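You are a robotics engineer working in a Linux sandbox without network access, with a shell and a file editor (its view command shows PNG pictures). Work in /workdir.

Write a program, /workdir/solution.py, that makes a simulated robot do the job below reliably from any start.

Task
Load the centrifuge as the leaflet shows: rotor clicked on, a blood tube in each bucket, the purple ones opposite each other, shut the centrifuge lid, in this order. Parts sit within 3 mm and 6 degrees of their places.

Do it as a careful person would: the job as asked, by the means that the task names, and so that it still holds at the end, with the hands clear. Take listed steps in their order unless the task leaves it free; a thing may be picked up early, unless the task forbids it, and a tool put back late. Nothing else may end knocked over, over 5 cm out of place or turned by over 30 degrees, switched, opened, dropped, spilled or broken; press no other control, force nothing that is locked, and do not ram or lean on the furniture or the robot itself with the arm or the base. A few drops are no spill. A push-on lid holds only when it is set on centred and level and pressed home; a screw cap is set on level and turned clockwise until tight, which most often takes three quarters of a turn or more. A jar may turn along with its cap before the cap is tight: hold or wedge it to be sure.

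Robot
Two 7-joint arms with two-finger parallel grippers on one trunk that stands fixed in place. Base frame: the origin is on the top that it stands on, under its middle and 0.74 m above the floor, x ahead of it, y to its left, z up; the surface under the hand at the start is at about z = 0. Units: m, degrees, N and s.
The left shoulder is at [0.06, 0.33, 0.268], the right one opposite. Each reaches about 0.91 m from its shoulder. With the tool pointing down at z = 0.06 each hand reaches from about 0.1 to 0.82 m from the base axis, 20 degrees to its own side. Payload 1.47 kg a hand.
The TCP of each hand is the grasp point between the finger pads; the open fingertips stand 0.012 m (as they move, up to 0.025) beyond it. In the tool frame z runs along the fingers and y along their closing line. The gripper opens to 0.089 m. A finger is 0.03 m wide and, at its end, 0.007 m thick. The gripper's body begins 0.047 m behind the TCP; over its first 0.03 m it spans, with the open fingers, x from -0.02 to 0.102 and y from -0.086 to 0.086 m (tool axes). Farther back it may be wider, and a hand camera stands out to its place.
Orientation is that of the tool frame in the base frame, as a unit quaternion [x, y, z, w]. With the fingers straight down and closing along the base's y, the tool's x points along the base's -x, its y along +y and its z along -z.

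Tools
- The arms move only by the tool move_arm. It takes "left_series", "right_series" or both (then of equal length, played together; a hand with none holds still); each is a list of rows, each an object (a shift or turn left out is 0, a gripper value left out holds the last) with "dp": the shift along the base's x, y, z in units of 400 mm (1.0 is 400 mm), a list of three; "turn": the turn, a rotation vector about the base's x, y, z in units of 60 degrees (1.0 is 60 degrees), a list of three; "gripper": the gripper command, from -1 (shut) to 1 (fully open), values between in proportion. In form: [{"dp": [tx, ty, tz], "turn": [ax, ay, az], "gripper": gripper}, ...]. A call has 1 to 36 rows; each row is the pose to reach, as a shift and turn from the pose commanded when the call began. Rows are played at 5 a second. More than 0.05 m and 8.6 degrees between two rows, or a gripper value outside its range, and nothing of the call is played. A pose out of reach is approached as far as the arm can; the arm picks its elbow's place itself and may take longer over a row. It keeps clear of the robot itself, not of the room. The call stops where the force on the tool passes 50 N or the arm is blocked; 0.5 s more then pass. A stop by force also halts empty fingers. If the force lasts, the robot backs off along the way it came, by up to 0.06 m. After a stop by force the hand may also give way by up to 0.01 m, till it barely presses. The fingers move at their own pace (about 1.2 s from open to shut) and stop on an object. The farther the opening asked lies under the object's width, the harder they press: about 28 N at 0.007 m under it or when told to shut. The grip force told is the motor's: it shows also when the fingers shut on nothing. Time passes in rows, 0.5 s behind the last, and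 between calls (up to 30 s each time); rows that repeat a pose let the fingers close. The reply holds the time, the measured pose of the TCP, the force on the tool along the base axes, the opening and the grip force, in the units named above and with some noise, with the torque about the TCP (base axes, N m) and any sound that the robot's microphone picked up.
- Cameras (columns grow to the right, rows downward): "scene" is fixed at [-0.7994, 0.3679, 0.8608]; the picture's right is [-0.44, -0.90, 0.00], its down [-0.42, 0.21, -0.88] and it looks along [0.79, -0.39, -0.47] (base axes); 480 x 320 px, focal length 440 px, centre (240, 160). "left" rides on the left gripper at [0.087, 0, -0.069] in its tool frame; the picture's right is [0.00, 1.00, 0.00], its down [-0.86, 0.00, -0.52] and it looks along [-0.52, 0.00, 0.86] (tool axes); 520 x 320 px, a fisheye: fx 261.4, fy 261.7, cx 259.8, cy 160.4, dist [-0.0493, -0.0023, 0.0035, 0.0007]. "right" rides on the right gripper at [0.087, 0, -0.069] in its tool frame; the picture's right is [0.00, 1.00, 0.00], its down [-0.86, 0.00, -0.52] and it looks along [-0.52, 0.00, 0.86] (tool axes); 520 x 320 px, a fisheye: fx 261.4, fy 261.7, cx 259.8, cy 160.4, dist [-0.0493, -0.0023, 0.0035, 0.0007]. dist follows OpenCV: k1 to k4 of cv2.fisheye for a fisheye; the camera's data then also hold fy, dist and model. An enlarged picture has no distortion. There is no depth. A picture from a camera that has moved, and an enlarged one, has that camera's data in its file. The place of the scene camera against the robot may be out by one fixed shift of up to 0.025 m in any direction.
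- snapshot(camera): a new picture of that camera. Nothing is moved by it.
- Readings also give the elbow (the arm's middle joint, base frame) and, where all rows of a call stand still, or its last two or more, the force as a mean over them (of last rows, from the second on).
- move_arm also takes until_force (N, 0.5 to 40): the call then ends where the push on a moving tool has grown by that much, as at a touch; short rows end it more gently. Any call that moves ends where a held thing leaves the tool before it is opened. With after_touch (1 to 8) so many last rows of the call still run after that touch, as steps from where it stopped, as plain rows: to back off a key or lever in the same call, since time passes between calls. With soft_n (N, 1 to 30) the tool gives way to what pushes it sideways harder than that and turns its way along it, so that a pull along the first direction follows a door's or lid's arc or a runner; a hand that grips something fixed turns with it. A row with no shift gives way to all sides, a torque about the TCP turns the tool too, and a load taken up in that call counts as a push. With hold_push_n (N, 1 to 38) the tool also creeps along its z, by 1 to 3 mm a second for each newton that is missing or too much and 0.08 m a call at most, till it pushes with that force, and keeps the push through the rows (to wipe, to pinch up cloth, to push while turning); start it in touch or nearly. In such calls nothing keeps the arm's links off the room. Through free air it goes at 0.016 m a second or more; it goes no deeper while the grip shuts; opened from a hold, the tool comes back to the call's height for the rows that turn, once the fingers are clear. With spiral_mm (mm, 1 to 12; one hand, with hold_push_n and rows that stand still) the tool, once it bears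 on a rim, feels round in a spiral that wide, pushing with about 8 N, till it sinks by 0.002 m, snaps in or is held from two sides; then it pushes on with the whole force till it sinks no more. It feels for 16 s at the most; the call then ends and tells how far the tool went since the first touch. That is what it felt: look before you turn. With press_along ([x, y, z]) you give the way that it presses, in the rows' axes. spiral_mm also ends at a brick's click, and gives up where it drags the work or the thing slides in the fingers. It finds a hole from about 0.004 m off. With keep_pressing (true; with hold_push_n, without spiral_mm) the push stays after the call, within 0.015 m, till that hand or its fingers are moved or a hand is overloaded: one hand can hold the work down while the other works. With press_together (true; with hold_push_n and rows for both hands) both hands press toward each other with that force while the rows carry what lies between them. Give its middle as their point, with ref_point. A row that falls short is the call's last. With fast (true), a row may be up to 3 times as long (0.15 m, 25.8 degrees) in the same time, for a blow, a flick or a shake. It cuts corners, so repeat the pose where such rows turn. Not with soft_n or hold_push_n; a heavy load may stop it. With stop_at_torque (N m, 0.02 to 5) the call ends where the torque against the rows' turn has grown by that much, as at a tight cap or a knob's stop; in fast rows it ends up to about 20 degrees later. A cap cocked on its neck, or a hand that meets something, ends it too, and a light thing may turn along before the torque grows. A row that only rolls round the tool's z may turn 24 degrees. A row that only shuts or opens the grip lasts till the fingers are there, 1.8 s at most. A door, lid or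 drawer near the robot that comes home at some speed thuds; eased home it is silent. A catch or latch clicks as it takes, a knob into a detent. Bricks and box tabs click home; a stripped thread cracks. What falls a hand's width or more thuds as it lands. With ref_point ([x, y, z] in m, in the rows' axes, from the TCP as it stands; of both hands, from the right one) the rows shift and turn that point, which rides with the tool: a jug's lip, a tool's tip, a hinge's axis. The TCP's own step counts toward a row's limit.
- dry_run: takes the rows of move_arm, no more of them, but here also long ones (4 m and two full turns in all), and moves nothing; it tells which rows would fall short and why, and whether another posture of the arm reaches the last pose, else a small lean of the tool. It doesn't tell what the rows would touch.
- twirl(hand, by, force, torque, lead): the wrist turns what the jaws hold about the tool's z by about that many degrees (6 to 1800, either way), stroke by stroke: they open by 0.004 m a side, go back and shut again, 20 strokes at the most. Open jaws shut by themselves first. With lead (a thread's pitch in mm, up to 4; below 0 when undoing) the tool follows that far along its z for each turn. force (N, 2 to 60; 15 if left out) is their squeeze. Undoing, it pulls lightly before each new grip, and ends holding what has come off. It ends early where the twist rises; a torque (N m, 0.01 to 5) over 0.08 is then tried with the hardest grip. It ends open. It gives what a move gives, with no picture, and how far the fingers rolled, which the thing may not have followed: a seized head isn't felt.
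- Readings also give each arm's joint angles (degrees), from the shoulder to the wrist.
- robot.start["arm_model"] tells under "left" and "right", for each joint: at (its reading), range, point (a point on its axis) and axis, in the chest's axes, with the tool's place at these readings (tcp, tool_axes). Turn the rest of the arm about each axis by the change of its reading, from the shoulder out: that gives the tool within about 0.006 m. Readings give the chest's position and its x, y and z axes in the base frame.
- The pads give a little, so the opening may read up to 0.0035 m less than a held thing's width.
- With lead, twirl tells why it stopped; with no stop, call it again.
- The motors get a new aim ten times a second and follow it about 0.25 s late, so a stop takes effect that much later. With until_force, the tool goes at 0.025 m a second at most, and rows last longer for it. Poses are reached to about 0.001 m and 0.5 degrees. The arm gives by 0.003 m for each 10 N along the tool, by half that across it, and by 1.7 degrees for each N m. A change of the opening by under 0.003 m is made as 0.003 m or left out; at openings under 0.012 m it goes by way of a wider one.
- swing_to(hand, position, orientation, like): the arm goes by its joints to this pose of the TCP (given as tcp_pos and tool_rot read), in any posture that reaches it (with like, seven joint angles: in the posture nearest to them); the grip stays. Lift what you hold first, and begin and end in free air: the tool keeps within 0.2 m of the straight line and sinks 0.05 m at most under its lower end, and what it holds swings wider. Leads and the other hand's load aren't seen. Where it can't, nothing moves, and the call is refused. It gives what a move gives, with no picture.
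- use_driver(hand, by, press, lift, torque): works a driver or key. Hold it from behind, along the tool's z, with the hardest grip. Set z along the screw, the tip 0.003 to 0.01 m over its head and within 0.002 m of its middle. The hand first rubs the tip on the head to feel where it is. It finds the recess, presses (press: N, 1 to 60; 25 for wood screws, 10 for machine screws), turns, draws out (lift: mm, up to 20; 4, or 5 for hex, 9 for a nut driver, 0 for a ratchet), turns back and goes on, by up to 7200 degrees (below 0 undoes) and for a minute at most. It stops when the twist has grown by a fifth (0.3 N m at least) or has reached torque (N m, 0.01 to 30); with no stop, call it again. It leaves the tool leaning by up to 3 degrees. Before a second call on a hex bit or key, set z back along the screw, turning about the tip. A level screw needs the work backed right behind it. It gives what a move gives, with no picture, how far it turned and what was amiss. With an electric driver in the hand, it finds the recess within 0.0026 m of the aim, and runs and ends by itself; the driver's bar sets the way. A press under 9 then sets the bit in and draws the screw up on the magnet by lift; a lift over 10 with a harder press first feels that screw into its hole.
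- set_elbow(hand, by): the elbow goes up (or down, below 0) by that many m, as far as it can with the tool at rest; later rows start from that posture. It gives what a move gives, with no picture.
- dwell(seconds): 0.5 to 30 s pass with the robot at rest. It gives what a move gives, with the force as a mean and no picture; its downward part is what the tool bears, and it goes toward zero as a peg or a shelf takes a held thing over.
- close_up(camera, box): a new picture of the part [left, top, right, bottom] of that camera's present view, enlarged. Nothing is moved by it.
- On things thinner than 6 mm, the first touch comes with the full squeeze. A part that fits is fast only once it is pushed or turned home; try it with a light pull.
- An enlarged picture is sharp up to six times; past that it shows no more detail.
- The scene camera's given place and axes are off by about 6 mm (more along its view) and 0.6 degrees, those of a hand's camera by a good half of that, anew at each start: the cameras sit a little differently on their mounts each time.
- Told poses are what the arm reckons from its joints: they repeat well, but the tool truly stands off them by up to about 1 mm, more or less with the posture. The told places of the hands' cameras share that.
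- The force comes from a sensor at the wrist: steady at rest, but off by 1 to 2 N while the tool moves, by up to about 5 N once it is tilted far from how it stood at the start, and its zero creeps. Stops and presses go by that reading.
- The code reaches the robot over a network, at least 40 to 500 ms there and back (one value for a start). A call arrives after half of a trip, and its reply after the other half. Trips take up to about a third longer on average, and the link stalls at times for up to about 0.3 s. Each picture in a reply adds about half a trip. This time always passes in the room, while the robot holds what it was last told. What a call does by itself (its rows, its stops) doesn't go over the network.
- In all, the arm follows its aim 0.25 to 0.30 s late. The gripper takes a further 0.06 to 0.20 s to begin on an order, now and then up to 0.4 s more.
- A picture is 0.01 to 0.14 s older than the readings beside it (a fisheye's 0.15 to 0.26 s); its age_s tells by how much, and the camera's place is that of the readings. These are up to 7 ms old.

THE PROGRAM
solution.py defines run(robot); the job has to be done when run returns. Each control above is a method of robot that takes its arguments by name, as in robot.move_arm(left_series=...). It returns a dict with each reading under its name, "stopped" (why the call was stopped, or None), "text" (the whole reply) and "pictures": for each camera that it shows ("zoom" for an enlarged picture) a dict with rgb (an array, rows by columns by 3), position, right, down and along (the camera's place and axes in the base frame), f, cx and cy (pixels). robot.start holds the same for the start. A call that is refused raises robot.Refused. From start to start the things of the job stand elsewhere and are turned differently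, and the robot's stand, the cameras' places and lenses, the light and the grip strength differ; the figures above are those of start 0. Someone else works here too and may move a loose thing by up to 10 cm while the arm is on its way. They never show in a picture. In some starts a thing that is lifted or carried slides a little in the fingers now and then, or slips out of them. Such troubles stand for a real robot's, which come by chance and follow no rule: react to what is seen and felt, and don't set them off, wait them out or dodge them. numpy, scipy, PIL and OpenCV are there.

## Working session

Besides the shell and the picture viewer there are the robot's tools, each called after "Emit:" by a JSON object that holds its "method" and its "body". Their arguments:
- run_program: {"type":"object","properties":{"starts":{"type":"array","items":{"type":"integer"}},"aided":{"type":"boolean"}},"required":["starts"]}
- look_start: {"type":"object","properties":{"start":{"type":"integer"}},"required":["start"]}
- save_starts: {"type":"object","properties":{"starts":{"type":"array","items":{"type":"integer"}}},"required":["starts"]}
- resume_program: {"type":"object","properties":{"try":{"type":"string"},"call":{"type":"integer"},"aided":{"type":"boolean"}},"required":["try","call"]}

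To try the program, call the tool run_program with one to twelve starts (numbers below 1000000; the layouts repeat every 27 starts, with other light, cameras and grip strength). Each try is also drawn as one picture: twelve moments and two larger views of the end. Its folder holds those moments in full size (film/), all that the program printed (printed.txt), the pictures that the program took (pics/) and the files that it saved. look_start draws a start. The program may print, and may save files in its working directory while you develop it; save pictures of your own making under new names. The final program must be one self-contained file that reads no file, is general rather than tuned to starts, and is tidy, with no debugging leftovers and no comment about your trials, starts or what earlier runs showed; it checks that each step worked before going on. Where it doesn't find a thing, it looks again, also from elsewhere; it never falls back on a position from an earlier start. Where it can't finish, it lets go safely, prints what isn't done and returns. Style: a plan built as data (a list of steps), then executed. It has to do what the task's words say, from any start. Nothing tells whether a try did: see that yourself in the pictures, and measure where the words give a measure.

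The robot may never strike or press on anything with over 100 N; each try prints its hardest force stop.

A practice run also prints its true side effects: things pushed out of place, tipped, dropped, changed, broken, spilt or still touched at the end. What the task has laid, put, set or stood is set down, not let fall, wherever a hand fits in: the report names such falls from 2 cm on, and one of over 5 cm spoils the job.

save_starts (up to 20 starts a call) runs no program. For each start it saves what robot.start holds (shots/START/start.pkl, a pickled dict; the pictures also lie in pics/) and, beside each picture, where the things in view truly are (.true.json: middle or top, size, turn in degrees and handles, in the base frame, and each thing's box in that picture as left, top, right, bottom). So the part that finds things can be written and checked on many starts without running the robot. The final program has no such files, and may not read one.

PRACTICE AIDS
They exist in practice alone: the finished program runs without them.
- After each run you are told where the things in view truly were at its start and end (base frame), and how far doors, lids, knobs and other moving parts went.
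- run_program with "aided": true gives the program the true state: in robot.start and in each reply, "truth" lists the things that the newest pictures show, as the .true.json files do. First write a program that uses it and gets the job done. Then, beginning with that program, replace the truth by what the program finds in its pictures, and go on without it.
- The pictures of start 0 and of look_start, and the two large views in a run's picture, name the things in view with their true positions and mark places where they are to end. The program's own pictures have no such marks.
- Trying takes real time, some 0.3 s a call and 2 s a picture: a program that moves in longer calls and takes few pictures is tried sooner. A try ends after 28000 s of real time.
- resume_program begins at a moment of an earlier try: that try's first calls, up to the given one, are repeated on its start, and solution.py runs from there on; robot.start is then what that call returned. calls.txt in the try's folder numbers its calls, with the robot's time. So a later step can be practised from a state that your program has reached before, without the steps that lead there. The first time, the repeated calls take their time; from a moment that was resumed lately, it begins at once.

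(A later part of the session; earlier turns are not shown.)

```bash
cd /workdir/dev; cat src/4_hand.py src/5_bench.py src/6_ways.py
```

```text
# ---------------------------------------------------------------- one hand
class Hand:
    """One arm with its gripper and camera: what it was last told, and what it last read."""

    def __init__(self, robot, side):
        self.robot, self.side = robot, side
        self.linkage = Linkage(robot.start, side)
        self.lens = robot.start["pictures"][side]
        self.fix, self.white = np.zeros(6), np.ones(3)
        self.spindle = None      # where this hand's own camera finds the spindle
        self.load = None         # the part that it holds, in the tool's frame
        self.barred = np.zeros((0, 7))       # postures that the robot has refused
        self.read(robot.start)
        self.aim = self.place, self.turn

    def read(self, reply):
        self.place = np.array(reply[f"{self.side}_tcp_pos"])
        self.turn = Rotation.from_quat(reply[f"{self.side}_tool_rot"]).as_matrix()
        self.posture = np.radians(reply[f"{self.side}_joint angles"])
        self.force = np.array(reply[f"{self.side}_ft_force"])
        self.gap = reply[f"{self.side}_finger_gap"]
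        self.stopped = reply.get("stopped")
        self.clicked = any(f"heard: {sound}" in reply.get("text", "") for sound in ("snap", "click"))

    @property
    def held(self):
        return self.load.carried(self.place, self.turn)

    def balls(self, postures=None, first_link=0):
        """Balls (x, y, z, radius) that cover this arm, as it stands or in each of the postures."""
        q = np.atleast_2d(self.posture if postures is None else postures)
        centres, radii, _, links = self.linkage.body(q, self.gap, self.load)
        keep = links >= first_link
        return np.c_[centres[:, keep].reshape(-1, 3), np.tile(radii[keep], len(q))]

    def distance(self, postures, others):
        """How near this arm comes to the other balls in each of the postures."""
        balls = self.balls(postures, 2)
        gaps = (cdist(balls[:, :3], others[:, :3]) - others[:, 3]).min(1) - balls[:, 3] - 0.004
        return gaps.reshape(len(np.atleast_2d(postures)), -1).min(1)

    def bar(self, posture):
        self.barred = np.vstack([self.barred, posture])

    def swing(self, posture):
        """Go to a posture by the joints. False if the robot refuses."""
        places, turns = self.linkage.tool(posture[None])
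        try:
            self.read(self.robot.swing_to(
                hand=self.side, position=places[0].tolist(), like=np.degrees(posture).tolist(),
                orientation=Rotation.from_matrix(turns[0]).as_quat().tolist()))
        except self.robot.Refused:
            self.bar((self.posture + posture) / 2)
            return False
        self.aim = (self.place, self.turn) if self.stopped else (places[0], turns[0])
        return True

    def series(self, poses):
        place, turn = self.aim
        rows = [{"dp": ((p - place) / 0.4).tolist(),
                 "turn": (Rotation.from_matrix(r @ turn.T).as_rotvec(degrees=True) / 60).tolist()}
                for p, r in poses]
        return {f"{self.side}_series": rows}

    def reaches(self, places):
        """Whether the robot would take the tool through these places."""
        return "fall short" not in self.robot.dry_run(**self.series((p, self.aim[1]) for p in places))["text"]

    def follow(self, poses, **options):
        """Take the tool through these poses, a row each."""
        self.read(self.robot.move_arm(**self.series(poses), **options))
        self.aim = (self.place, self.turn) if self.stopped or "soft_n" in options else poses[-1]

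    def slide(self, *corners, turn=None, step=0.025, **options):
        """Take the tool straight from corner to corner, turning it on the first leg. False if stopped."""
        place, start = self.aim
        turn = start if turn is None else turn
        total = np.linalg.norm(np.diff([place, *corners], axis=0), axis=1).sum()
        poses, step = [], max(step, total / 30)
        for corner in corners:
            twist = Rotation.from_matrix(turn @ start.T).as_rotvec()
            count = int(max(np.linalg.norm(corner - place) / step, np.linalg.norm(twist) / 0.1)) + 1
            poses += [(place + s * (corner - place), Rotation.from_rotvec(s * twist).as_matrix() @ start)
                      for s in np.arange(1, count + 1) / count]
            place, start = corner, turn
        self.follow(poses, **options)
        return not self.stopped

    def open(self, gap):
        command = float(np.clip(2 * gap / 0.089 - 1, -1, 1))
        self.read(self.robot.move_arm(**{f"{self.side}_series": [{"gripper": command}]}))

    def view_from(self, place, turn):
        """The geometry of a wide picture taken with the tool at this pose."""
        right, down, along = (turn @ CAMERA_AXES).T
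        picture = dict(self.lens, position=place + turn @ CAMERA_PLACE, right=right, down=down, along=along)
        return View(picture, self.fix)

    def look(self):
        return View(self.robot.snapshot(camera=self.side)["pictures"][self.side], self.fix, self.white)

    def zoom(self, point, half):
        """An enlarged picture of all that lies within half of the point."""
        wide = self.view_from(self.place, self.turn)
        reach = min(half / wide.pixel_size(point), wide.size[1] / 2)
        middle = np.clip(wide.project(point), reach, wide.size - reach)
        box = np.round(np.r_[middle - reach, middle + reach]).astype(int).tolist()
        return View(self.robot.close_up(camera=self.side, box=box)["pictures"]["zoom"], self.fix, self.white)


# ---------------------------------------------------------------- model of the bench
def slab(z):
    return prism((0, 0, z - 0.5), (3, 3, 0.5))


class Bench:
    """The centrifuge with what stands around it, the parts that wait and those that are in."""

    def __init__(self, spindle, degrees):
        self.spindle, self.degrees = spindle, degrees
        self.lid_angle = LID_OPEN
        self.rotor_degrees = None
        self.waiting, self.seated, self.vacated = [], [], []

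    @property
    def turn(self):
        return about(UP, self.degrees)

    def box(self, origin, centre, half, corner=0.0, tilt=0.0, hole=-1.0):
        """An obstacle in the centrifuge's frame, tilted backward about a line through origin."""
        axes = self.turn @ about(X, -tilt)
        return prism(self.spindle + self.turn @ origin + axes @ centre, half, corner, axes, hole)

    def housing(self, hole=-1.0):
        middle, half = (HOUSING_BACK + HOUSING_FRONT) / 2, (HOUSING_BACK - HOUSING_FRONT) / 2
        return [self.box(0 * UP, (0, 0, RIM_Z / 2), (HOUSING_SIDE, HOUSING_BACK, RIM_Z / 2), 0.035, hole=hole),
                self.box(0 * UP, (0, middle - half + 0.017, RIM_Z / 2), (0.1, 0.02, RIM_Z / 2), 0.02)]

    def lid(self, degrees, spare=0.0):
        """The lid at this angle; with some edge to spare, without its tab."""
        discs = [self.box(HINGE, (0, -HINGE[1], z), (r - spare, r - spare, h), r - spare, degrees)
                 for z, r, h in ((0.003, LID_RADIUS, 0.011), (0.022, 0.095, 0.014))]
        tab = self.box(HINGE, (0, -TAB_REACH, 0.002), (TAB_WIDTH / 2, 0.013, 0.007), tilt=degrees)
        return discs if spare else discs + [tab]

    def leaflet(self, behind=0.0):
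        """The room beside the centrifuge in which the leaflet leans."""
        return self.box(np.array([0.375, 0.02 + behind, 0.0]), (0, 0.1, 0.165), (0.245, 0.1, 0.165), tilt=24)

    def fixtures(self):
        walls = [self.box(0 * UP, (0, WALL_BEHIND + 0.5, 0), (3, 0.5, 3)),
                 self.box(0 * UP, (WALL_BESIDE + 0.5, 0, 0), (0.5, 3, 3))]
        return MAST + walls + [self.leaflet()]

    def from_afar(self):
        """Obstacles for long moves, which pass over all small things."""
        full_bowl = rod(self.spindle, self.spindle + 0.15 * UP, 0.06)
        return self.fixtures() + self.housing() + self.lid(self.lid_angle) + [slab(0.09), full_bowl]

    @property
    def tube_holes(self):
        return [level(p.top, 0.0) for p in self.waiting + self.vacated
                if p.kind in TUBES and p.score > 0.75 and not p.fallen]

    def close_by(self, without=None, floor=0.0):
        """Obstacles for short moves between the small things."""
        parts = [p for p in self.waiting if p.score > 0.45 and not (without and p.same_as(without))] + self.seated
        rods = [rod(p.at(p.kind.length), p.top, p.kind.width / 2) for p in parts]
        rods += [rod(hole, hole + TUBE_RACK_Z * UP, 0.032) for hole in self.tube_holes]
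        return self.fixtures() + self.housing(RIM_RADIUS) + self.lid(self.lid_angle) + [slab(floor)] + rods

    def forget(self, part):
        self.waiting = [p for p in self.waiting if not p.same_as(part)]

    def supports(self, place):
        """The heights on which a fallen part may rest at this place."""
        if distance_to(self.housing(), level(place, RIM_Z / 2)) < 0:
            return ()
        return 0.0, TUBE_RACK_Z if any(apart(hole, place) < 0.04 for hole in self.tube_holes) else BUCKET_RACK_Z

    def standing_spots(self, kind):
        """Places that parts were taken from and where one of this kind can stand."""
        former = {ROTOR: (ROTOR,), BUCKET: (ROTOR, BUCKET)}.get(kind, TUBES)
        spots = [Part(kind, level(p.top, kind.rest_z), np.eye(3), 1.0, 0.003) for p in self.vacated if p.kind in former]
        return [spot for spot in spots if self.is_free(spot)]

    def lying_spots(self, kind):
        """Ways for a part to lie on the bench where the rotor or a bucket has stood."""
        spots = [lying(kind, kind.length / 2, level(p.top, kind.width / 2 + 0.002), toward)
                 for p in self.vacated if ROTOR is not kind and p.kind not in TUBES and p.top[2] < RACKED_Z - 0.003
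                 for toward in np.arange(0.0, 360.0, 45)]
        prisms = self.close_by(floor=-1.0)
        return [spot for spot in spots if distance_to(prisms, spot.spine).min() > kind.width]

    def is_free(self, spot):
        return all(apart(point, spot.top) > 2 * spot.kind.width for p in self.waiting for point in p.spine)

    def screens(self):
        """What hides the bench from a camera."""
        return MAST + self.housing() + self.lid(self.lid_angle) + [self.leaflet(0.09)]

    def covers(self, points, edge=0.0):
        local = (points - self.spindle) @ self.turn
        return (np.abs(local[..., 0]) < 0.7 - edge) & (np.abs(local[..., 1] - 0.025) < 0.41 - edge)

    def cells(self):
        """Spots that cover the bench."""
        grid = np.array([(x, y, 0.05) for x in np.arange(-0.65, 0.66, 0.05) for y in np.arange(-0.35, 0.41, 0.05)])
        spots = self.spindle + grid @ self.turn.T
        return spots[distance_to(self.screens(), spots) > 0.01]

    def seat(self, kind, number, spindle):
        """The part as it sits in the end. The seats count from the one along the hinge."""
        if kind is ROTOR:
            return Part(kind, level(spindle, kind.seat_z), self.turn)
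        ring = spindle + RING_PITCH * compass(np.float64(self.rotor_degrees + 60 * number))
        return Part(kind, level(ring, kind.seat_z), np.eye(3))

    def tab(self, degrees, reach=TAB_REACH):
        return self.spindle + self.turn @ (HINGE + about(X, -degrees) @ [0, -reach, 0.002])


def in_sight(eye, points, prisms, samples):
    """Which points can be seen from the eye past the prisms."""
    rays = points[:, None] + np.linspace(0, 0.9, samples)[:, None] * (eye - points)[:, None]
    return distance_to(prisms, rays).min(1) > 0.004


def past_balls(eye, points, balls):
    """Which points can be seen from the eye past the balls."""
    balls = balls[np.linalg.norm(balls[:, :3] - eye, axis=1) > 0.05]
    lengths, rays = np.linalg.norm(points - eye, axis=1), unit(points - eye)
    along = np.clip(rays @ (balls[:, :3] - eye).T, 0, lengths[:, None])
    misses = np.linalg.norm(eye + along[..., None] * rays[:, None] - balls[:, :3], axis=2)
    return (misses > balls[:, 3] + 0.003).all(1)


def coverage(view, cells, screens):
    """How well a wide picture shows each of the cells, from 0 to 1."""
    pixels = view.project(cells)
    worth = np.clip((0.75 - np.linalg.norm(cells - view.place, axis=1)) / 0.35, 0, 1) * view.shows(pixels)
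    worth[(pixels[:, 1] > 0.62 * view.size[1]) & (np.abs(pixels[:, 0] - view.centre[0]) > 40)] = 0
    if worth.any():
        worth[worth > 0] *= in_sight(view.place, cells[worth > 0], screens, 14)
    return worth


# ---------------------------------------------------------------- choosing postures
TAB_GRIP_REACH = 0.247
LID_ANGLES = np.linspace(LID_OPEN, 0.0, 6)


@dataclass(frozen=True)
class Grips:
    """The ways of holding the tool that are tried together."""
    yaw_step: float
    leans: tuple         # about the closing line
    rolls: tuple         # across it: a bucket tips along in part as the fingers shut
    offsets: tuple       # of the pads from the part's head: toward the camera, or along it if it lies
    rise: float          # of the pads above their usual place
    retreats: tuple      # how far the part is lifted, and then drawn back along the tool
    swivels: tuple       # of the elbow
    play: float          # of the open fingers, as a share of the usual
    floor: float         # the height that the hand keeps above
    least_room: float

    def gap(self, kind):
        return kind.width + self.play * (0.018 if kind in TUBES else 0.026)


USUAL = Grips(yaw_step=15.0, leans=(0, 8, -8, 18, -18, 30, -30), rolls=(0,), offsets=(0.0,), rise=0.0,
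              retreats=((0.05, 0.05),), swivels=(0, -0.5, 0.5, -1, 1), play=1.0, floor=LOW_THINGS_Z,
              least_room=0.012)
AWKWARD = Grips(yaw_step=7.5, leans=(0, -6, -12, 12, -20, 20, -28, 35, -36, -45, 50, 65), rolls=(0, -15, 15),
                offsets=(0.0, -0.007, 0.007), rise=0.003, retreats=((0.05, 0.05), (0.015, 0.11)),
                swivels=(0, -0.5, 0.5, -1, 1, -2.4, 2.4, -2.9, 2.9), play=0.55, floor=0.0, least_room=0.005)
RAISING = replace(AWKWARD, leans=(25, 35, 45, 15, 55, 65), rolls=(0, -10, 10), offsets=(0.0,), play=0.7, floor=-0.005)
SHIFTING = replace(RAISING, leans=(0, 15, -15, 30, -30, 45, -45), offsets=(0.0, 0.027, 0.04, 0.052, 0.064))


@dataclass
class Way:
    """A short run of tool poses, the postures that reach them and what speaks against it."""
    hand: Hand = None
    cost: float = np.inf
    places: np.ndarray = None
    turns: np.ndarray = None
    postures: np.ndarray = None
    goal: Part = None        # the part that it leads to, or the place for the load
    grips: Grips = USUAL

    def __bool__(self):
        return bool(np.isfinite(self.cost))


def cheapest(ways):
    return min(ways, key=lambda way: way.cost, default=Way())


def best_way(hand, spaces, places, turns, extra=0.0, shunned=(), grips=USUAL, goal=None):
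    """The best of several runs of poses (run, pose), each pose judged in its own space.

    Runs with the camera on a shunned side, or near a pose that the robot refused, count as worse.
    """
    def crowding(rooms):
        return 60 * np.maximum(0, 0.05 - rooms) + 200 * np.maximum(0, 0.014 - rooms)

    linkage = hand.linkage
    room = np.min([space.hand_room(places[:, k], turns[:, k]) for k, space in enumerate(spaces)], 0)
    costs = extra + crowding(room) + sum(2 * np.maximum(turns[:, 0, :, 0] @ side, 0) ** 2 for side in shunned)
    for place, turn in zip(*linkage.tool(hand.barred)):
        unlike = (((places - place) / 0.012) ** 2).sum(2) + (((turns - turn) / 0.4) ** 2).sum((2, 3))
        costs += 12 * np.exp(-unlike.min(1))
    runs = [run for run in np.argsort(costs) if room[run] > grips.least_room][:120]
    runs, swivels = np.repeat(runs, len(grips.swivels)).astype(int), np.tile(grips.swivels, len(runs))
    postures, rooms = np.zeros((len(runs), len(spaces), 7)), np.ones(len(runs))
    alive = np.arange(len(runs))
    for k, space in enumerate(spaces):
        if len(alive):
            seed = postures[alive, k - 1] if k else None
            q, holds = linkage.solve(places[runs[alive], k], turns[runs[alive], k], swivels[alive], seed)
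            postures[alive, k], alive = q, alive[holds]
        if len(alive):
            rooms[alive] = np.minimum(rooms[alive], space.clearances(postures[alive, k])[:, 0])
            alive = alive[rooms[alive] > grips.least_room]
    if not len(alive):
        return Way()
    q, runs = postures[alive], runs[alive]
    slack = np.minimum(q - linkage.limits[:, 0], linkage.limits[:, 1] - q).min((1, 2))
    straight_wrist = np.maximum(0, 0.3 - np.abs(q[:, :, 5]).min(1))
    effort = np.abs(q[:, 0] - hand.posture) @ [0.1, 0.1, 0.1, 0.1, 0.2, 0.1, 0.15]
    costs = (costs[runs] + 1.2 * np.abs(swivels[alive]) + crowding(rooms[alive])
             + 3 * np.maximum(0, 0.25 - slack) + 3 * straight_wrist + effort)
    best = costs.argmin()
    return Way(hand, float(costs[best]), places[runs[best]], turns[runs[best]], q[best], goal, grips)


def grip_pose(part, turn):
    """Where the TCP is when the pads lie on the part with the tool turned like this."""
    pads = part.at(part.kind.grip_depth - PAD_BACK)
    return pads - (fingertip(part.kind.width) - PAD_BACK) * turn[..., 2]


def in_tool_frame(part, place, turn):
    return part.carried(-turn.T @ place, turn.T)


def gripped(part, place, turn):
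    """The part in the tool's frame, once the pads have centred it and lined it up with them."""
    load, depth = in_tool_frame(part, place, turn), part.kind.grip_depth - PAD_BACK
    axis = unit(load.axes[:, 2] * [1, 0, 1])
    tip = Rotation.align_vectors([axis], [load.axes[:, 2]])[0].as_matrix()
    return replace(load, top=load.at(depth) * [1, 0, 1] + depth * axis, axes=tip @ load.axes)


def narrow_gap(kind):
    return kind.width + (0.02 if kind is ROTOR else 0.011)


def runs_to_standing(part, lean, grips):
    """Places (over, near, at, lifted, drawn back, clear), tool turns and costs for taking an upright part."""
    kind = part.kind
    tries = product(np.arange(0, 360, grips.yaw_step), grips.rolls if kind is BUCKET else (0,), grips.offsets,
                    ((0.09, 0.05),) if kind in TUBES else grips.retreats)
    yaws, rolls, offsets, lifts, backs = np.array([np.hstack(row) for row in tries]).T
    turns = np.array([tool_down(yaw, lean) @ about(X, roll) for yaw, roll in zip(yaws, rolls)])
    at = grip_pose(part, turns) + offsets[:, None] * compass(yaws) + grips.rise * UP
    near, lift = at - backs[:, None] * turns[:, :, 2], np.outer(lifts, UP)
    over = level(near, np.maximum(near[:, 2], 0.135))
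    clear = level(near, np.maximum(near[:, 2] + lifts, at[:, 2] + 0.11))
    costs = np.abs(rolls) / 8 + 150 * np.abs(offsets) + 1.5 * (lifts < 0.05)
    return np.stack([over, near, at, at + lift, near + lift, clear], 1), turns, costs


def runs_to_lying(part, lean, grips):
    """The same for a lying part, with the fingers leaning toward its foot and all but touching its support."""
    kind, toward = part.kind, heading(-part.axes[:, 2])
    tries = product((1, -1), grips.rolls, grips.offsets, grips.retreats)
    sides, rolls, offsets, lifts, backs = np.array(
        [np.hstack(row) for row in tries if row[0] * lean >= -30 and row[2] < kind.length - 0.018]).T
    turns = np.array([about(part.axes[:, 2], roll) @ tool_down(toward + 90 * (1 - side), side * lean)
                      for side, roll in zip(sides, rolls)])
    depths = 0.009 + offsets + 0.012 * np.clip(lean / 35, -1, 1)
    corner_z = part.top[2] - min(kind.width / 2 - 0.002, 0.009)
    tip_z = corner_z + np.abs(turns[:, 2, :2]) @ [0.015, grips.gap(kind) / 2 + 0.007]
    at = level(part.at(depths[:, None]), tip_z) - fingertip(kind.width) * turns[:, :, 2]
    near = at + np.outer(lifts, UP)
    back = near - (backs - 0.05)[:, None] * turns[:, :, 2]
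    over, clear = (level(back, np.maximum(back[:, 2], z)) for z in (0.135, 0.2))
    return np.stack([over, near, at, near, back, clear], 1), turns, np.abs(rolls) / 5 + (lifts < 0.05)


def way_to_take(hand, space, part, lean, grips, extra, shunned):
    """The best way to a part, from where the camera sees it, and away with it."""
    places, turns, costs = (runs_to_standing if part.upright else runs_to_lying)(part, lean, grips)
    plainest = costs.argmin()
    laden = replace(space, gap=part.kind.width, load=gripped(part, places[plainest, 2], turns[plainest]))
    eyes = places[:, 0] + turns @ CAMERA_PLACE
    hidden = distance_to(space.prisms, np.linspace(part.top + 0.01 * UP, eyes, 25, axis=1)).min(1) < 0.008
    return best_way(hand, [space] * 5 + [laden if part.upright else space], places, np.repeat(turns[:, None], 6, 1),
                    extra + costs + 5 * hidden, shunned, grips, part)


def by_the_head(load):
    """Whether the fingers leave the part free below its head."""
    depth = (load.top - fingertip(load.kind.width) * UP) @ load.axes[:, 2]
    return depth < load.kind.grip_depth + 0.012


def way_to_seat(hand, space, load, seat, clear_z, shunned):
    """With the load's foot at a clear height, half way down, and with the load in its place."""
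    spins = np.arange(0, 360, 60.0 if seat.kind is ROTOR else USUAL.yaw_step)
    turns = np.array([seat.axes @ about(UP, spin) @ load.axes.T for spin in spins])
    at = seat.top - turns @ load.top
    rise = (clear_z + seat.kind.length - seat.top[2]) * UP
    places = np.stack([at + rise, at + rise / 2, at], 1)
    steep = np.maximum(np.degrees(np.arccos(np.clip(-turns[:, 2, 2], -1, 1))) - 45, 0) / 8
    return best_way(hand, [space] * 3, places, np.repeat(turns[:, None], 3, 1), steep, shunned, goal=seat)


def way_to_shut(hand, spaces, bench):
    """Over the open lid's tab, then with the tab between the pads at each of the lid's angles."""
    places, turns, extra = [], [], []
    for side in (-90, 90):
        for first in (0, 20, -20, 40, -40):
            for last in (0, 15, -15, 30, -30):
                run = [tool_down(bench.degrees + side, lean) for lean in np.linspace(first, last, len(LID_ANGLES))]
                at = [tab_grip(bench, angle, turn) for angle, turn in zip(LID_ANGLES, run)]
                places.append([at[0] - 0.06 * run[0][:, 2], *at, at[-1] + 0.09 * UP])
                turns.append([run[0], *run, run[-1]])
                extra.append((abs(first) + 2 * abs(last)) / 40)
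    return best_way(hand, [spaces[0], *spaces, spaces[-1]], np.array(places), np.array(turns), np.array(extra))


def tab_grip(bench, angle, turn):
    return bench.tab(angle, TAB_GRIP_REACH) - (fingertip(TAB_WIDTH) - 0.007) * turn[:, 2]


def rolls_over(hand, space, target):
    """Postures that differ by the last joint alone, with the fingers pointing at the target."""
    linkage = hand.linkage
    outward, rolls = heading(target - linkage.shoulder), np.radians(np.linspace(-135, 135, 13))
    tries = np.array([(lean, aside, distance, swivel) for lean in (0, 12, 25, 40, 55) for aside in (0, -40, 40)
                      for distance in (0.1, 0.14, 0.2) for swivel in USUAL.swivels if lean or not aside])
    turns = np.array([tool_down(outward + aside, lean) for lean, aside, _, _ in tries])
    q, holds = linkage.solve(target - tries[:, 2:3] * turns[:, :, 2], turns, tries[:, 3])
    sweeps = np.repeat(q[holds, None], len(rolls), 1)
    sweeps[:, :, 6] = rolls if hand.posture[6] < 0 else -rolls
    rooms = np.array([space.clearance(sweep).min() for sweep in sweeps])
    if not (rooms > 0.02).any():
        return None
    costs = np.abs(tries[holds]) @ [0.04, 0.005, 10, 1] + 80 * np.maximum(0, 0.04 - rooms) + 100 * (rooms <= 0.02)
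    return sweeps[costs.argmin(), ::4]


def raised_postures(hand, count=900):
    """A spread of postures in which the arm stands tall and takes up little room."""
    chance = np.random.default_rng(0)
    q = np.tile(np.clip(hand.posture, -2.8, 2.8), (count, 1))
    q[:, 0] += chance.normal(0, 1.1, count)
    q[:, 1:5] = chance.uniform([-0.7, -0.9, 0.7, 0.0], [0.8, 0.9, 1.6, 0.0], (count, 4))
    q[:, 5] = np.pi - q[:, 1] - q[:, 3] - chance.uniform(0, 0.7, count)
    return q[hand.linkage.within_limits(q)]


def legs(linkage, start, goal):
    """The straight way of the joints, cut into legs on which the tool keeps near the chord."""
    places = linkage.tool(np.linspace(start, goal, 9))[0]
    astray = np.linalg.norm(places - np.linspace(places[0], places[-1], 9), axis=1).max()
    dip = places[[0, -1], 2].min() - places[:, 2].min()
    if astray < 0.09 and dip < 0.025 and np.abs(goal - start).max() < 3.3:
        return [goal]
    return legs(linkage, start, (start + goal) / 2) + legs(linkage, (start + goal) / 2, goal)
```

```bash
cd /workdir/dev; sed -n 1,330p src/7_job.py
```

```text
# ---------------------------------------------------------------- the job
FEELS = np.array([(0, 0), (0, 0), (4, 0), (-4, 0), (0, 4), (0, -4), (8, 0), (-8, 0)]) / 1000   # along the pads, across


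class Job:
    """Both hands at the bench, and the steps that they can carry out."""

    def __init__(self, robot):
        self.robot = robot
        self.hands = [Hand(robot, side) for side in ("left", "right")]
        self.bench = None
        self.last_hand = None
        self.cells = self.unseen = None
        self.failures = []       # place and tool turn of each look or grasp that came to nothing
        self.raisable = {}       # for spots to lay a part on: whether it can be raised from there
        self.in_doubt = False    # whether the seat at hand may be filled already

    def other(self, hand):
        return self.hands[1 - self.hands.index(hand)]

    @property
    def workers(self):
        """The hands that reach the centrifuge."""
        return [hand for hand in self.hands if hand.spindle is not None]

    # ------------------------------------------------------------ getting about
    def column(self, hand):
        """Balls that cover what an arm cannot move out of the way."""
        return hand.balls()[:(hand.linkage.balls[:, 0] <= 1).sum()]

    def far_space(self, hand, other=None):
        prisms = self.bench.from_afar() if self.bench else MAST + [slab(0.4)]
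        other = self.other(hand).balls() if other is None else other
        return Space(hand.linkage, np.array(prisms), other, max(hand.gap, 0.03), hand.load)

    def near_space(self, hand, gap, prisms):
        return Space(hand.linkage, np.array(prisms), self.column(self.other(hand)), gap, precise=True)

    def shunned(self, place):
        """The sides from which something has failed at this place."""
        return [turn[:, 0] for where, turn in self.failures if apart(where, place) < 0.02]

    def check_load(self, hand):
        """Raise if the fingers have lost what they held."""
        where = hand.held
        hand.open(0.0)
        if hand.gap < where.kind.girth - 0.005:
            hand.load, self.in_doubt = None, True
            self.miss(where.top, 0.2)
            raise Trouble(f"the {where.kind.name} slipped out of the fingers")

    def check_move(self, hand):
        """Raise if the last move was stopped."""
        reason = hand.stopped
        if reason and hand.load:
            self.check_load(hand)
        if reason:
            raise Trouble(reason)

    def go(self, hand, goal):
        for _ in range(4):
            route = self.far_space(hand).route(hand.posture, goal, hand.barred)
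            if route is None:
                break
            for posture in [p for a, b in zip([hand.posture, *route], route) for p in legs(hand.linkage, a, b)]:
                if not hand.swing(posture):
                    break
                self.check_move(hand)
            else:
                return
        hand.bar(goal)
        raise Trouble(f"no free way for the {hand.side} arm")

    def make_way(self, hand, postures):
        """Raise the other arm out of the way if it is near where this one is going."""
        idle = self.other(hand)
        wanted = hand.balls(np.vstack([np.linspace(hand.posture, postures[0], 4)[1:], postures]), 2)
        now = idle.distance(idle.posture, wanted)[0]
        if now > 0.1:
            return
        space, parks = self.far_space(idle), raised_postures(idle)
        rooms = space.clearance(parks)
        distances, places = idle.distance(parks, wanted), idle.linkage.tool(parks)[0]
        from_bowl, stretch = (np.linalg.norm((places - p)[:, :2], axis=1)
                              for p in (self.bench.spindle, idle.linkage.shoulder))
        merits = (3 * np.minimum(distances, 0.12) + np.minimum(distances, 0.2) + 6 * np.minimum(rooms, 0.05)
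                  + 0.4 * np.minimum(from_bowl, 0.5) - 0.4 * np.maximum(stretch - 0.35, 0)
                  - 0.04 * np.abs(parks - idle.posture).max(1) - (rooms <= 0.02))
        for best in np.argsort(-merits)[:4]:
            if rooms[best] > 0.02 and distances[best] > now + 0.02 and space.route(idle.posture, parks[best], idle.barred):
                return self.go(idle, parks[best])

    def approach(self, hand, postures):
        """Bring the hand to the first of the postures, with all of them free of the other arm."""
        self.make_way(hand, postures)
        if hand.distance(postures, self.other(hand).balls()).min() < 0.004:
            hand.bar(postures[0])
            raise Trouble("the other arm is in the way")
        self.go(hand, postures[0])
        self.last_hand = hand

    # ------------------------------------------------------------ finding things
    def find_centrifuge(self):
        views = [View(self.robot.start["pictures"][hand.side]) for hand in self.hands]
        found = [spot_bowl(view) for view in views]
        for hand, roll in [(hand, roll) for roll in (0.0, 2.0, -2.0, 1.0, -1.0) for hand in self.hands]:
            if max(score for _, score in found) > 0.55:
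                break
            self.go(hand, np.r_[hand.posture[:6], roll])
            views.append(hand.look())
            found.append(spot_bowl(views[-1]))
        spindle, score = max(found, key=lambda f: f[1])
        if score < 0.45:
            raise Trouble("the centrifuge is not in sight")
        self.bench = Bench(spindle, spot_heading(views, spindle))

    def measure_with(self, hand):
        """Picture the bowl from four sides, which also trues this hand's camera."""
        bench = self.bench
        bowl = bench.spindle + RIM_Z * UP
        postures = rolls_over(hand, self.far_space(hand, self.column(self.other(hand))), bowl)
        if postures is None:
            raise Trouble("the bowl is out of reach")
        self.approach(hand, postures)
        pictures = []
        for posture in postures:
            if not pictures or hand.swing(posture):
                self.check_move(hand)
                pictures.append(hand.zoom(bowl, 0.15).picture)
        fix, spindle, degrees, share = fit_centrifuge(pictures, bench.spindle, bench.degrees)
        if share < 0.4:
            raise Trouble("the bowl does not look as it should")
        hand.fix, hand.spindle = fix, spindle
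        hand.white = housing_white([View(p, fix) for p in pictures], spindle)
        if len(self.workers) == 1:
            bench.spindle, bench.degrees = spindle, degrees

    def measure_centrifuge(self):
        for hand in 2 * sorted(self.hands, key=lambda h: apart(h.linkage.shoulder, self.bench.spindle)):
            try:
                if hand.spindle is None:
                    self.measure_with(hand)
            except Trouble as trouble:
                print(f"measuring with the {hand.side} hand: {trouble}")
        if not self.workers:
            raise Trouble("no hand reaches the centrifuge")

    def in_plain_view(self, view, parts, balls=None):
        """Those of the parts that would show in a wide picture if they were real, and are no known fallen part."""
        bench, screens = self.bench, self.bench.screens()
        balls = np.vstack([h.balls() for h in self.hands]) if balls is None else balls
        fallen = np.array([(*point, p.kind.width / 2) for p in bench.waiting if p.fallen for point in p.spine])

        def visible(part):
            points = np.array([part.top, part.at(0.02), part.at(0.05)])
            clear = in_sight(view.place, points, screens, 70) & past_balls(view.place, points, balls)
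            beyond = view.on_level(view.project(points[:2]), 0.0)
            return (bench.covers(part.top) and clear[:2].all() and (clear[2] or part.kind is not BUCKET)
                    and past_balls(view.place, beyond, fallen.reshape(-1, 4)).any())

        return [part for part in parts if visible(part)]

    def survey(self, view, balls=None):
        """Bring the list of the parts that stand and wait up to date with a wide picture."""
        bench, screens = self.bench, self.bench.screens()
        shown = coverage(view, self.cells, screens)
        bench_light = np.median(view.value("light", self.cells[shown > 0])) if shown.any() else np.inf
        for kind in STOCK:
            found = self.in_plain_view(view, spot_standing(view, kind, kind.rest_z), balls)
            for part in found if kind is BUCKET else ():
                part.score *= 1 - 0.75 * like_a_hole(view, part, bench_light)
            for known in [part for part in bench.waiting if part.kind is kind and not part.fallen]:
                twin = min(found, key=lambda p: apart(p.top, known.top), default=None)
                if twin and apart(twin.top, known.top) < min(0.024, twin.doubt + known.doubt):
                    found.remove(twin)
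                    known.score = max(known.score, twin.score)
                    if twin.doubt < known.doubt:
                        known.top, known.doubt = twin.top, twin.doubt
                elif coverage(view, known.top[None], screens)[0] > 0.7 and self.in_plain_view(view, [known], balls):
                    known.score -= 0.3
            bench.waiting += found
        bench.waiting = [part for part in bench.waiting if part.score > 0.15]
        self.unseen *= 1 - 0.85 * shown

    def hunt(self, hand, view, kind):
        """Look closely at what may be a fallen part of this kind in the hand's last wide picture."""
        bench = self.bench
        guesses = [] if kind is ROTOR else spot_lying(view, kind, 0.0)
        for _ in range(3):
            guesses = self.in_plain_view(view, guesses)
            if not guesses:
                return
            middle = guesses[0].at(kind.length / 2)
            seen, share = fit_fallen(hand.zoom(middle, 0.08), guesses[0], 0.02, hand.gap, bench.supports)
            guesses = [p for p in guesses if apart(p.at(kind.length / 2), middle) > 0.04]
            if share > 0.55 and seen.fallen:
                bench.waiting = [p for p in bench.waiting if p.kind is not kind or apart(p.top, seen.top) > 0.1]
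                bench.waiting.append(replace(seen, score=1.0))

    def miss(self, place, spread):
        """Something should lie near this place: look there first."""
        self.unseen += 3 * np.exp(-0.5 * (np.linalg.norm((self.cells - place)[:, :2], axis=1) / spread) ** 2)

    @cached_property
    def vantages(self):
        """Postures to look from: hand, posture, and how well each cell shows from there."""
        found, screens = [], self.bench.screens()
        for hand in self.hands:
            poses = [(level(hand.linkage.shoulder, z) + radius * compass(bearing), tool_down(bearing + yaw, 15))
                     for bearing in np.arange(-150.0, 151.0, 25.0) for yaw in (0, 75, -75, 130, -130)
                     for radius, z in ((0.24, 0.33), (0.4, 0.33), (0.55, 0.27))]
            places, turns = (np.array(column) for column in zip(*poses))
            postures, holds = hand.linkage.solve(places, turns)
            holds &= self.far_space(hand, self.column(self.other(hand))).clearance(postures) > 0.04
            found += [(hand, q, coverage(hand.view_from(p, r), self.cells, screens))
                      for q, p, r in zip(postures[holds], places[holds], turns[holds])]
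        return found

    def search(self, missing=None):
        """Picture the part of the bench that has been seen least. A missing kind is sought lying, too."""
        def merit(vantage):
            hand, posture, shown = vantage
            effort = np.abs(posture - hand.posture).max() + 1.5 * (hand is not self.last_hand)
            return shown @ self.unseen / (1 + 0.12 * effort)

        best = max(range(len(self.vantages)), key=lambda i: merit(self.vantages[i]))
        hand, posture, _ = self.vantages.pop(best)
        self.approach(hand, posture[None])
        view = hand.look()
        self.survey(view)
        if missing:
            self.hunt(hand, view, missing)

    def survey_bench(self):
        bench = self.bench
        self.cells = bench.cells()
        self.unseen = np.where(np.linalg.norm(self.cells - bench.spindle, axis=1) < 0.5, 1.0, 0.2)
        for hand in self.hands:
            at_start = [h.balls(np.radians(self.robot.start[f"{h.side}_joint angles"])) for h in self.hands]
            self.survey(View(hand.lens, hand.fix, hand.white), np.vstack(at_start))
        for _ in range(6):
            sure = [part.kind for part in bench.waiting if part.score > 0.62]
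            if all(sure.count(kind) >= count for kind, count in STOCK.items()):
                break
            self.search()

    # ------------------------------------------------------------ taking a part
    def room_to_take(self, hand, part, grips):
        floor = min(grips.floor, part.kind.rest_z - part.kind.grip_depth - 0.012)
        return self.near_space(hand, grips.gap(part.kind), self.bench.close_by(part, floor))

    def plan_grasp(self, part, number, grips):
        """The best way to take this part such that the same hand can bring it on."""
        best = Way()
        for lean, hand in product(grips.leans, self.workers):
            extra = abs(lean) / 16 + 0.8 * (hand is not self.last_hand)
            if extra >= best.cost:
                continue
            space = self.room_to_take(hand, part, grips)
            way = way_to_take(hand, space, part, lean, grips, extra, self.shunned(part.top))
            if way.cost < best.cost:
                way.cost += self.cost_onward(hand, gripped(part, way.places[2], way.turns[2]), number, grips)
                best = cheapest([best, way])
        return best

    def cost_onward(self, hand, load, number, grips):
        """What it takes to seat the load or, after an unusual grip, to put it where it is easier to take."""
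        cost = self.plan_seating(hand, load, number).cost
        if cost == np.inf and grips is not USUAL:
            cost = 10 + self.plan_standing(hand, load).cost
        if cost == np.inf and grips is SHIFTING:
            cost = 20 + self.plan_laying(hand, load).cost
        return cost

    def plan_placing(self, hand, load, place, clear_z):
        space = self.near_space(hand, narrow_gap(load.kind), self.bench.close_by())
        return way_to_seat(hand, space, load, place, clear_z, self.shunned(place.top))

    def plan_seating(self, hand, load, number):
        seat = self.bench.seat(load.kind, number, hand.spindle)
        return self.plan_placing(hand, load, seat, 0.162) if by_the_head(load) else Way()

    def plan_standing(self, hand, load):
        return cheapest(self.plan_placing(hand, load, spot, 0.115) for spot in self.bench.standing_spots(load.kind))

    def plan_laying(self, hand, load):
        """A way to lay the load down such that it can be taken by its head and raised."""
        for spot in self.bench.lying_spots(load.kind):
            way, key = self.plan_placing(hand, load, spot, 0.115), (spot.kind, *spot.top)
            if way and key not in self.raisable:
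                self.raisable[key] = self.plan_grasp(spot, 0, RAISING).cost < 20
            if way and self.raisable[key]:
                return way
        return Way()

    def choose(self, kind, number):
        """The way to a waiting part of this kind, easy ones first. Looks around if there is none."""
        def trust(part):
            return min(part.score, 0.7) - 0.1 * len(self.shunned(part.top))

        for looks in range(12):
            parts = [p for p in self.bench.waiting if p.kind is kind and trust(p) >= (0.55 if looks < 3 else 0)]
            parts.sort(key=lambda p: 0.2 * apart(p.top, self.last_hand.linkage.shoulder) - trust(p))
            down = [p for p in parts if not p.upright]
            sure, likely, faint = ([p for p in parts if p.upright and low < p.score <= high]
                                   for low, high in ((0.75, np.inf), (0.55, 0.75), (0.0, 0.55)))
            for grips, some in ((USUAL, sure), (AWKWARD, sure), (RAISING, down), (SHIFTING, down),
                                (USUAL, likely + faint), (AWKWARD, likely)):
                way = next(filter(None, (self.plan_grasp(part, number, grips) for part in some)), None)
                if way:
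                    return way
            self.search(kind)
        raise Trouble(f"no {kind.name} found within reach")

    def examine(self, hand, part):
        """The part as a close picture shows it, or None if it is not there."""
        kind = part.kind
        if part.fallen:
            view = hand.zoom(part.at(kind.length / 2), 0.08)
            seen, share = fit_fallen(view, part, 0.04, hand.gap, self.bench.supports)
            return replace(seen, score=1.0) if share > 0.5 else None
        view = hand.zoom(part.at(0.02), 0.08 if kind is ROTOR else 0.05)
        seen, share = fit_upright(view, part, 0.03, hand.gap)
        if share <= (0.75 if kind is BUCKET and not is_dark(view, seen) else 0.5):
            return None
        return replace(settle_height(view, seen, hand.gap) if kind is BUCKET else seen, score=1.0, doubt=0.003)

    def lose(self, hand, part, view):
        """A part was not where it seemed to be: see whether it has fallen, and look near by first."""
        self.failures.append((part.top, hand.turn))
```

```bash
cd /workdir/dev; sed -n 331,620p src/7_job.py; cat devlog.py
```

```text
        self.miss(part.top, 0.08)
        self.hunt(hand, view, part.kind)

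    def take(self, kind, number):
        """Go to a part, see that it and the room around it are as planned, and pick it up."""
        bench = self.bench
        for _ in range(8):
            way = self.choose(kind, number)
            hand, part = way.hand, replace(way.goal)
            hand.open(way.grips.gap(kind))
            self.approach(hand, way.postures)
            view = hand.look()
            self.survey(view)
            seen = self.examine(hand, part)
            bench.forget(part)
            if seen is None:
                self.lose(hand, part, view)
                continue
            bench.forget(seen)
            shift = seen.at(kind.length / 2) - part.at(kind.length / 2)
            as_planned = np.linalg.norm(shift) < 0.012 and seen.axes[:, 2] @ part.axes[:, 2] > 0.996
            room = self.room_to_take(hand, seen, way.grips).hand_room(way.places + shift, way.turns).min()
            if as_planned and room > 0.6 * way.grips.least_room:
                if hand.reaches(way.places + shift):
                    self.grasp(hand, seen, way.places + shift, way.grips)
                    return hand
                hand.bar(way.postures[2])
            bench.waiting.append(seen)
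        raise Trouble(f"no {kind.name} could be taken where it seemed to be")

    def grasp(self, hand, part, places, grips):
        kind = part.kind
        over, near, at, *retreat = places
        hand.slide(over)
        hand.slide(near, at, step=0.005, until_force=6)
        if np.linalg.norm(hand.place - at) < 0.004:
            hand.open(0.0)
        if not kind.girth - 0.005 < hand.gap < kind.width + 0.003:
            hand.open(grips.gap(kind))
            hand.slide(near, over)
            view = hand.look()
            self.survey(view)
            self.lose(hand, part, view)
            raise Trouble(f"the fingers missed the {kind.name}")
        hand.load = gripped(part, hand.place, hand.turn)
        if grips is USUAL and not part.fallen:
            self.bench.vacated.append(part)
        hand.slide(*retreat)
        self.check_move(hand)

    # ------------------------------------------------------------ putting a part in its place
    def examine_load(self, hand, wary):
        """See how the part lies in the fingers now."""
        view = hand.zoom(hand.held.at(0.03), 0.07 if hand.load.kind is ROTOR else 0.05)
        seen, share = fit_held(view, hand.load.carried(view.tool_place, view.tool_turn), hand.gap, wary)
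        if share > (0.8 if seen.kind in TUBES else 0.5):
            hand.load = in_tool_frame(seen, view.tool_place, view.tool_turn)

    def sink(self, hand, bottom_z):
        """Push the held part down while it gets on, giving way to edges. True if it gets there."""
        entered_z, stalls = bottom_z + hand.load.kind.plunge - 0.01, 0
        while stalls < 3 and hand.place[2] > bottom_z + 0.007:
            before = hand.place[2]
            target = entered_z if before > entered_z + 0.004 else bottom_z - 0.012
            hand.slide(level(hand.aim[0], target), step=0.004, until_force=8 + 2 * stalls, soft_n=3)
            stalls += hand.place[2] > before - 0.002
        self.check_load(hand)
        return hand.place[2] < bottom_z + 0.012

    def lower(self, hand, way):
        """Lower the held part into its place until it bears, feeling around if it meets an edge."""
        kind, place, clear_z = hand.load.kind, way.goal, way.places[0, 2]
        axes = way.turns[0] @ hand.load.axes
        for misses, feel in enumerate(FEELS):
            self.examine_load(hand, misses > 0)
            turn = axes @ hand.load.axes.T
            if turn[:, 2] @ way.turns[0, :, 2] < np.cos(np.radians(9)):
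                raise Trouble(f"the {kind.name} has tipped in the fingers")
            at = place.top - turn @ hand.load.top + feel @ [np.cross(turn[:, 1], UP), turn[:, 1]]
            hand.slide(level(at, clear_z), turn=turn)
            self.check_move(hand)
            if self.sink(hand, at[2]):
                return
            entered = hand.place[2] < at[2] + kind.plunge - 0.006
            if not hand.slide(level(hand.aim[0], clear_z), step=0.005, until_force=8) and entered:
                self.sink(hand, at[2])       # it is wedged in its place, and settles once it is let go
                return
        self.failures.append((place.top, hand.turn))
        raise Trouble(f"the {kind.name} did not go into its place")

    def let_go(self, hand, height):
        hand.open(narrow_gap(hand.load.kind))
        hand.load = None
        hand.slide(level(hand.place, height))

    def set_down(self, hand):
        """Put the held part on a spot that has become free, to be taken anew."""
        way = self.plan_standing(hand, hand.load) or self.plan_laying(hand, hand.load)
        if not way:
            raise Trouble(f"there is no place to set the {hand.load.kind.name} down")
        self.approach(hand, way.postures)
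        self.lower(hand, way)
        self.let_go(hand, way.places[0, 2])
        self.bench.waiting.append(way.goal)

    def click_on(self, hand):
        """Press the rotor down until it snaps on, then try it with a light pull."""
        for force in (30, 38):
            hand.slide(hand.place - 0.028 * UP, step=0.001, until_force=force)
            snapped = hand.clicked
            hand.slide(hand.place)
            pressed = hand.place
            hand.slide(pressed + 0.008 * UP, step=0.001, until_force=5)
            fast = hand.place[2] < pressed[2] + 0.004
            hand.slide(pressed)
            if snapped or fast:
                return
        hand.slide(hand.place + 0.08 * UP)
        raise Trouble("the rotor did not snap on")

    def check_seat(self, hand, seat):
        """Look whether the part sits in its seat, and note it if it does."""
        kind = seat.kind
        view = hand.zoom(seat.at(0.02), 0.075 if kind is ROTOR else 0.04)
        seen, share = fit_upright(view, seat, 0.006, hand.gap)
        if share < 0.45:
            self.failures.append((seat.top, hand.turn))
            return False
        if kind is ROTOR:
            self.bench.rotor_degrees = self.bench.degrees + wrap(heading(seen.axes[:, 0]) - self.bench.degrees, 60)
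        self.bench.seated.append(seat)
        self.in_doubt = False
        return True

    def look_again(self, kind, number):
        """With empty hands, look at a seat from another side."""
        for hand in self.hands:
            if hand.load:
                self.set_down(hand)
        load = Part(kind, 0.01 * UP, tool_down(0))
        way = cheapest(self.plan_seating(hand, load, number) for hand in self.workers)
        if not way:
            return False
        way.hand.open(0.05)
        self.approach(way.hand, way.postures[:1])
        return self.check_seat(way.hand, way.goal)

    def fetch(self, kind, number):
        """Get a part into a hand that can seat it, setting it down in between if need be."""
        for _ in range(4):
            hand = next((h for h in self.hands if h.load), None) or self.take(kind, number)
            way = self.plan_seating(hand, hand.load, number)
            if way:
                self.approach(hand, way.postures)
                return hand, way
            self.set_down(hand)
        raise Trouble(f"the {kind.name} cannot be brought to its seat")

    def load(self, kind, number):
        if self.in_doubt and self.look_again(kind, number):
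            return
        hand, way = self.fetch(kind, number)
        self.lower(hand, way)
        if kind is ROTOR:
            self.click_on(hand)
        self.in_doubt = True
        self.let_go(hand, 0.215)
        if not self.check_seat(hand, way.goal):
            raise Trouble(f"the {kind.name} is not seen in its seat")

    # ------------------------------------------------------------ the lid, and the end
    def plan_shutting(self, hand):
        bench = self.bench
        bench.spindle = hand.spindle
        fixed = bench.fixtures() + [slab(0.0), bench.box(0 * UP, (0, 0, 0.05), (0.12, 0.145, 0.055))]
        spaces = [self.near_space(hand, 0.075, fixed + bench.lid(angle, spare=0.012)) for angle in LID_ANGLES]
        return way_to_shut(hand, spaces, bench)

    def lid_angle(self, hand, expected):
        """The lid's angle as a close picture shows it; a wide one if it is not as expected."""
        angle = spot_lid(hand.zoom(self.bench.tab(expected), 0.06), self.bench)
        return spot_lid(hand.look(), self.bench) if angle is None else angle

    def ease_lid(self, hand, way, opening):
        """Take the lid by the sides of its tab and bring it down. True if the latch was heard."""
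        bench = self.bench
        leans = Slerp(LID_ANGLES[::-1], Rotation.from_matrix(way.turns[-2:0:-1]))
        angles = opening - (opening - 4) * np.sin(np.linspace(0, np.pi / 2, 31)) ** 2
        poses = [(tab_grip(bench, a, r), r) for a, r in zip(angles, leans(angles).as_matrix())]
        (at, turn), heard = poses[0], False
        hand.slide(at - 0.06 * turn[:, 2], turn=turn)
        if hand.slide(at, step=0.005, until_force=6):
            hand.open(TAB_WIDTH - 0.003)
            hand.follow(poses[1:])
            heard = hand.clicked
        if not hand.stopped and not heard:
            hand.slide(way.places[-2] - 0.004 * UP, turn=way.turns[-2], step=0.001, until_force=12)
            heard = hand.clicked
        hand.open(0.075)
        hand.slide(hand.place - 0.09 * hand.turn[:, 2])
        return heard

    def press_lid(self, hand, way):
        """Press on the tab of the lowered lid with shut fingers. True if the latch was heard."""
        hand.open(0.0)
        hand.slide(way.places[-1], turn=way.turns[-1])
        hand.slide(way.places[-2] - 0.01 * UP, step=0.004, until_force=25)
        heard = hand.clicked
        hand.slide(way.places[-1])
        return heard

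    def shut_lid(self):
        bench = self.bench
        way = cheapest(self.plan_shutting(hand) for hand in self.workers)
        if not way:
            raise Trouble("the lid is out of reach")
        hand = way.hand
        bench.spindle = hand.spindle
        hand.open(0.075)
        self.approach(hand, way.postures)
        angle, latched = self.lid_angle(hand, bench.lid_angle), False
        if angle is None or angle > 20:
            latched = self.ease_lid(hand, way, min(angle or LID_OPEN, LID_OPEN))
            angle = self.lid_angle(hand, 0.0)
        if not latched and (angle is None or angle <= 20):
            latched = self.press_lid(hand, way)
            angle = self.lid_angle(hand, 0.0)
        if not (latched if angle is None else angle < (8 if latched else 3)):
            raise Trouble("the lid is not shut")
        bench.lid_angle = 0.0

    def stand_clear(self):
        """Set down what is still held and raise both hands."""
        for hand in self.hands:
            if hand.load:
                self.set_down(hand)
            if hand.place[2] < 0.28:
                hand.slide(level(hand.place, 0.3), step=0.005, until_force=10)


@dataclass(frozen=True)
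class Step:
    words: str
    action: callable
    arguments: tuple = ()


PLAN = [
    Step("find the centrifuge", Job.find_centrifuge),
    Step("measure the centrifuge", Job.measure_centrifuge),
    Step("look for the parts", Job.survey_bench),
    Step("click the rotor on", Job.load, (ROTOR, 0)),
    *(Step(f"hang a bucket in ring {n + 1}", Job.load, (BUCKET, n)) for n in range(6)),
    *(Step(f"put a red tube in bucket {n + 1}", Job.load, (RED, n)) for n in (1, 2, 4, 5)),
    *(Step(f"put a purple tube in bucket {n + 1}", Job.load, (PURPLE, n)) for n in (0, 3)),
    Step("shut the lid", Job.shut_lid),
    Step("take the hands away", Job.stand_clear),
]


def carry_out(job, step, attempts=6):
    for _ in range(attempts):
        try:
            step.action(job, *step.arguments)
            return True
        except Trouble as trouble:
            print(f"{step.words}: {trouble}")
    return False


def run(robot):
    job = Job(robot)
    for index, step in enumerate(PLAN):
        if not carry_out(job, step):
            carry_out(job, PLAN[-1])
            print("Not done: " + "; ".join(later.words for later in PLAN[index:-1] or [step]))
            return
    print("The centrifuge is loaded and shut.")


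# ================================================================ development only
import pickle, time, traceback
LOG = []
class Spy:
    def __init__(s, robot):
        s.r = robot; s.start = robot.start; s.Refused = robot.Refused; s.n = 0; s.t = 0; s.truth = robot.start.get("truth")
    def __getattr__(s, name):
        def call(**kw):
            s.n += 1
            try: r = getattr(s.r, name)(**kw)
            except s.r.Refused as e:
                LOG.append(("refused", s.n, name, kw, str(e))); raise
            s.t = r.get("t", s.t); s.truth = r.get("truth", s.truth)
            LOG.append(("call", s.n, name, kw, {k: v for k, v in r.items() if k != "pictures"}, {k: {a: b for a, b in p.items() if a != "rgb"} for k, p in r["pictures"].items()}))
            return r
        return call
def _wrap(name, describe, tag=None):
    old = globals()[name]
    def new(*a, **k):
        r = old(*a, **k); LOG.append((tag or name, SPY.n, describe(a, k, r))); return r
    globals()[name] = new
def _p(p): return dict(kind=p.kind.name, top=p.top.copy(), axes=p.axes.copy(), score=p.score)
_wrap("fit_upright", lambda a, k, r: dict(guess=_p(a[1]), seen=_p(r[0]), share=r[1], free="up", gap=a[3], tool=(a[0].tool_place, a[0].tool_turn), white=a[0].white), "fit_part")
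_wrap("fit_held", lambda a, k, r: dict(guess=_p(a[1]), seen=_p(r[0]), share=r[1], free="held", gap=a[2], tool=(a[0].tool_place, a[0].tool_turn), white=a[0].white), "fit_part")
_wrap("fit_fallen", lambda a, k, r: dict(guess=_p(a[1]), seen=_p(r[0] or a[1]), share=r[1], free="fallen", gap=a[3], tool=(a[0].tool_place, a[0].tool_turn), white=a[0].white), "fit_part")
_wrap("fit_centrifuge", lambda a, k, r: r)
def _method(name):
    old = getattr(Job, name)
    def new(self, *a, **k):
        LOG.append(("enter", SPY.n, name, [x.side if isinstance(x, Hand) else x.name if isinstance(x, Kind) else x if isinstance(x, int) else None for x in a]))
        r = old(self, *a, **k)
        if name == "survey": LOG.append(("waiting", SPY.n, [_p(p) for p in self.bench.waiting]))
        if name == "choose": LOG.append(("chosen", SPY.n, _p(r.goal), r.hand.side, r.cost, r.turns[0]))
        return r
    setattr(Job, name, new)
for _n in "hunt survey search choose examine grasp lower sink let_go examine_load click_on check_seat look_again shut_lid ease_lid press_lid make_way set_down".split():
    if hasattr(Job, _n): _method(_n)
_run, _print = run, print
def print(*a):
    LOG.append(("print", SPY.n, " ".join(map(str, a)))); _print(f"[{SPY.n} {SPY.t:.0f}s]", *a)
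def run(robot):
    global SPY
    SPY = Spy(robot); t = time.time()
    try: _run(SPY)
    except Exception: print(" ".join(l.strip() for l in traceback.format_exc().split("\n") if "~" not in l and "^" not in l)[-450:])
    finally:
        pickle.dump(LOG, open("log.pkl", "wb")); print(f"real {time.time()-t:.0f}s cpu {time.process_time():.0f}s")
```

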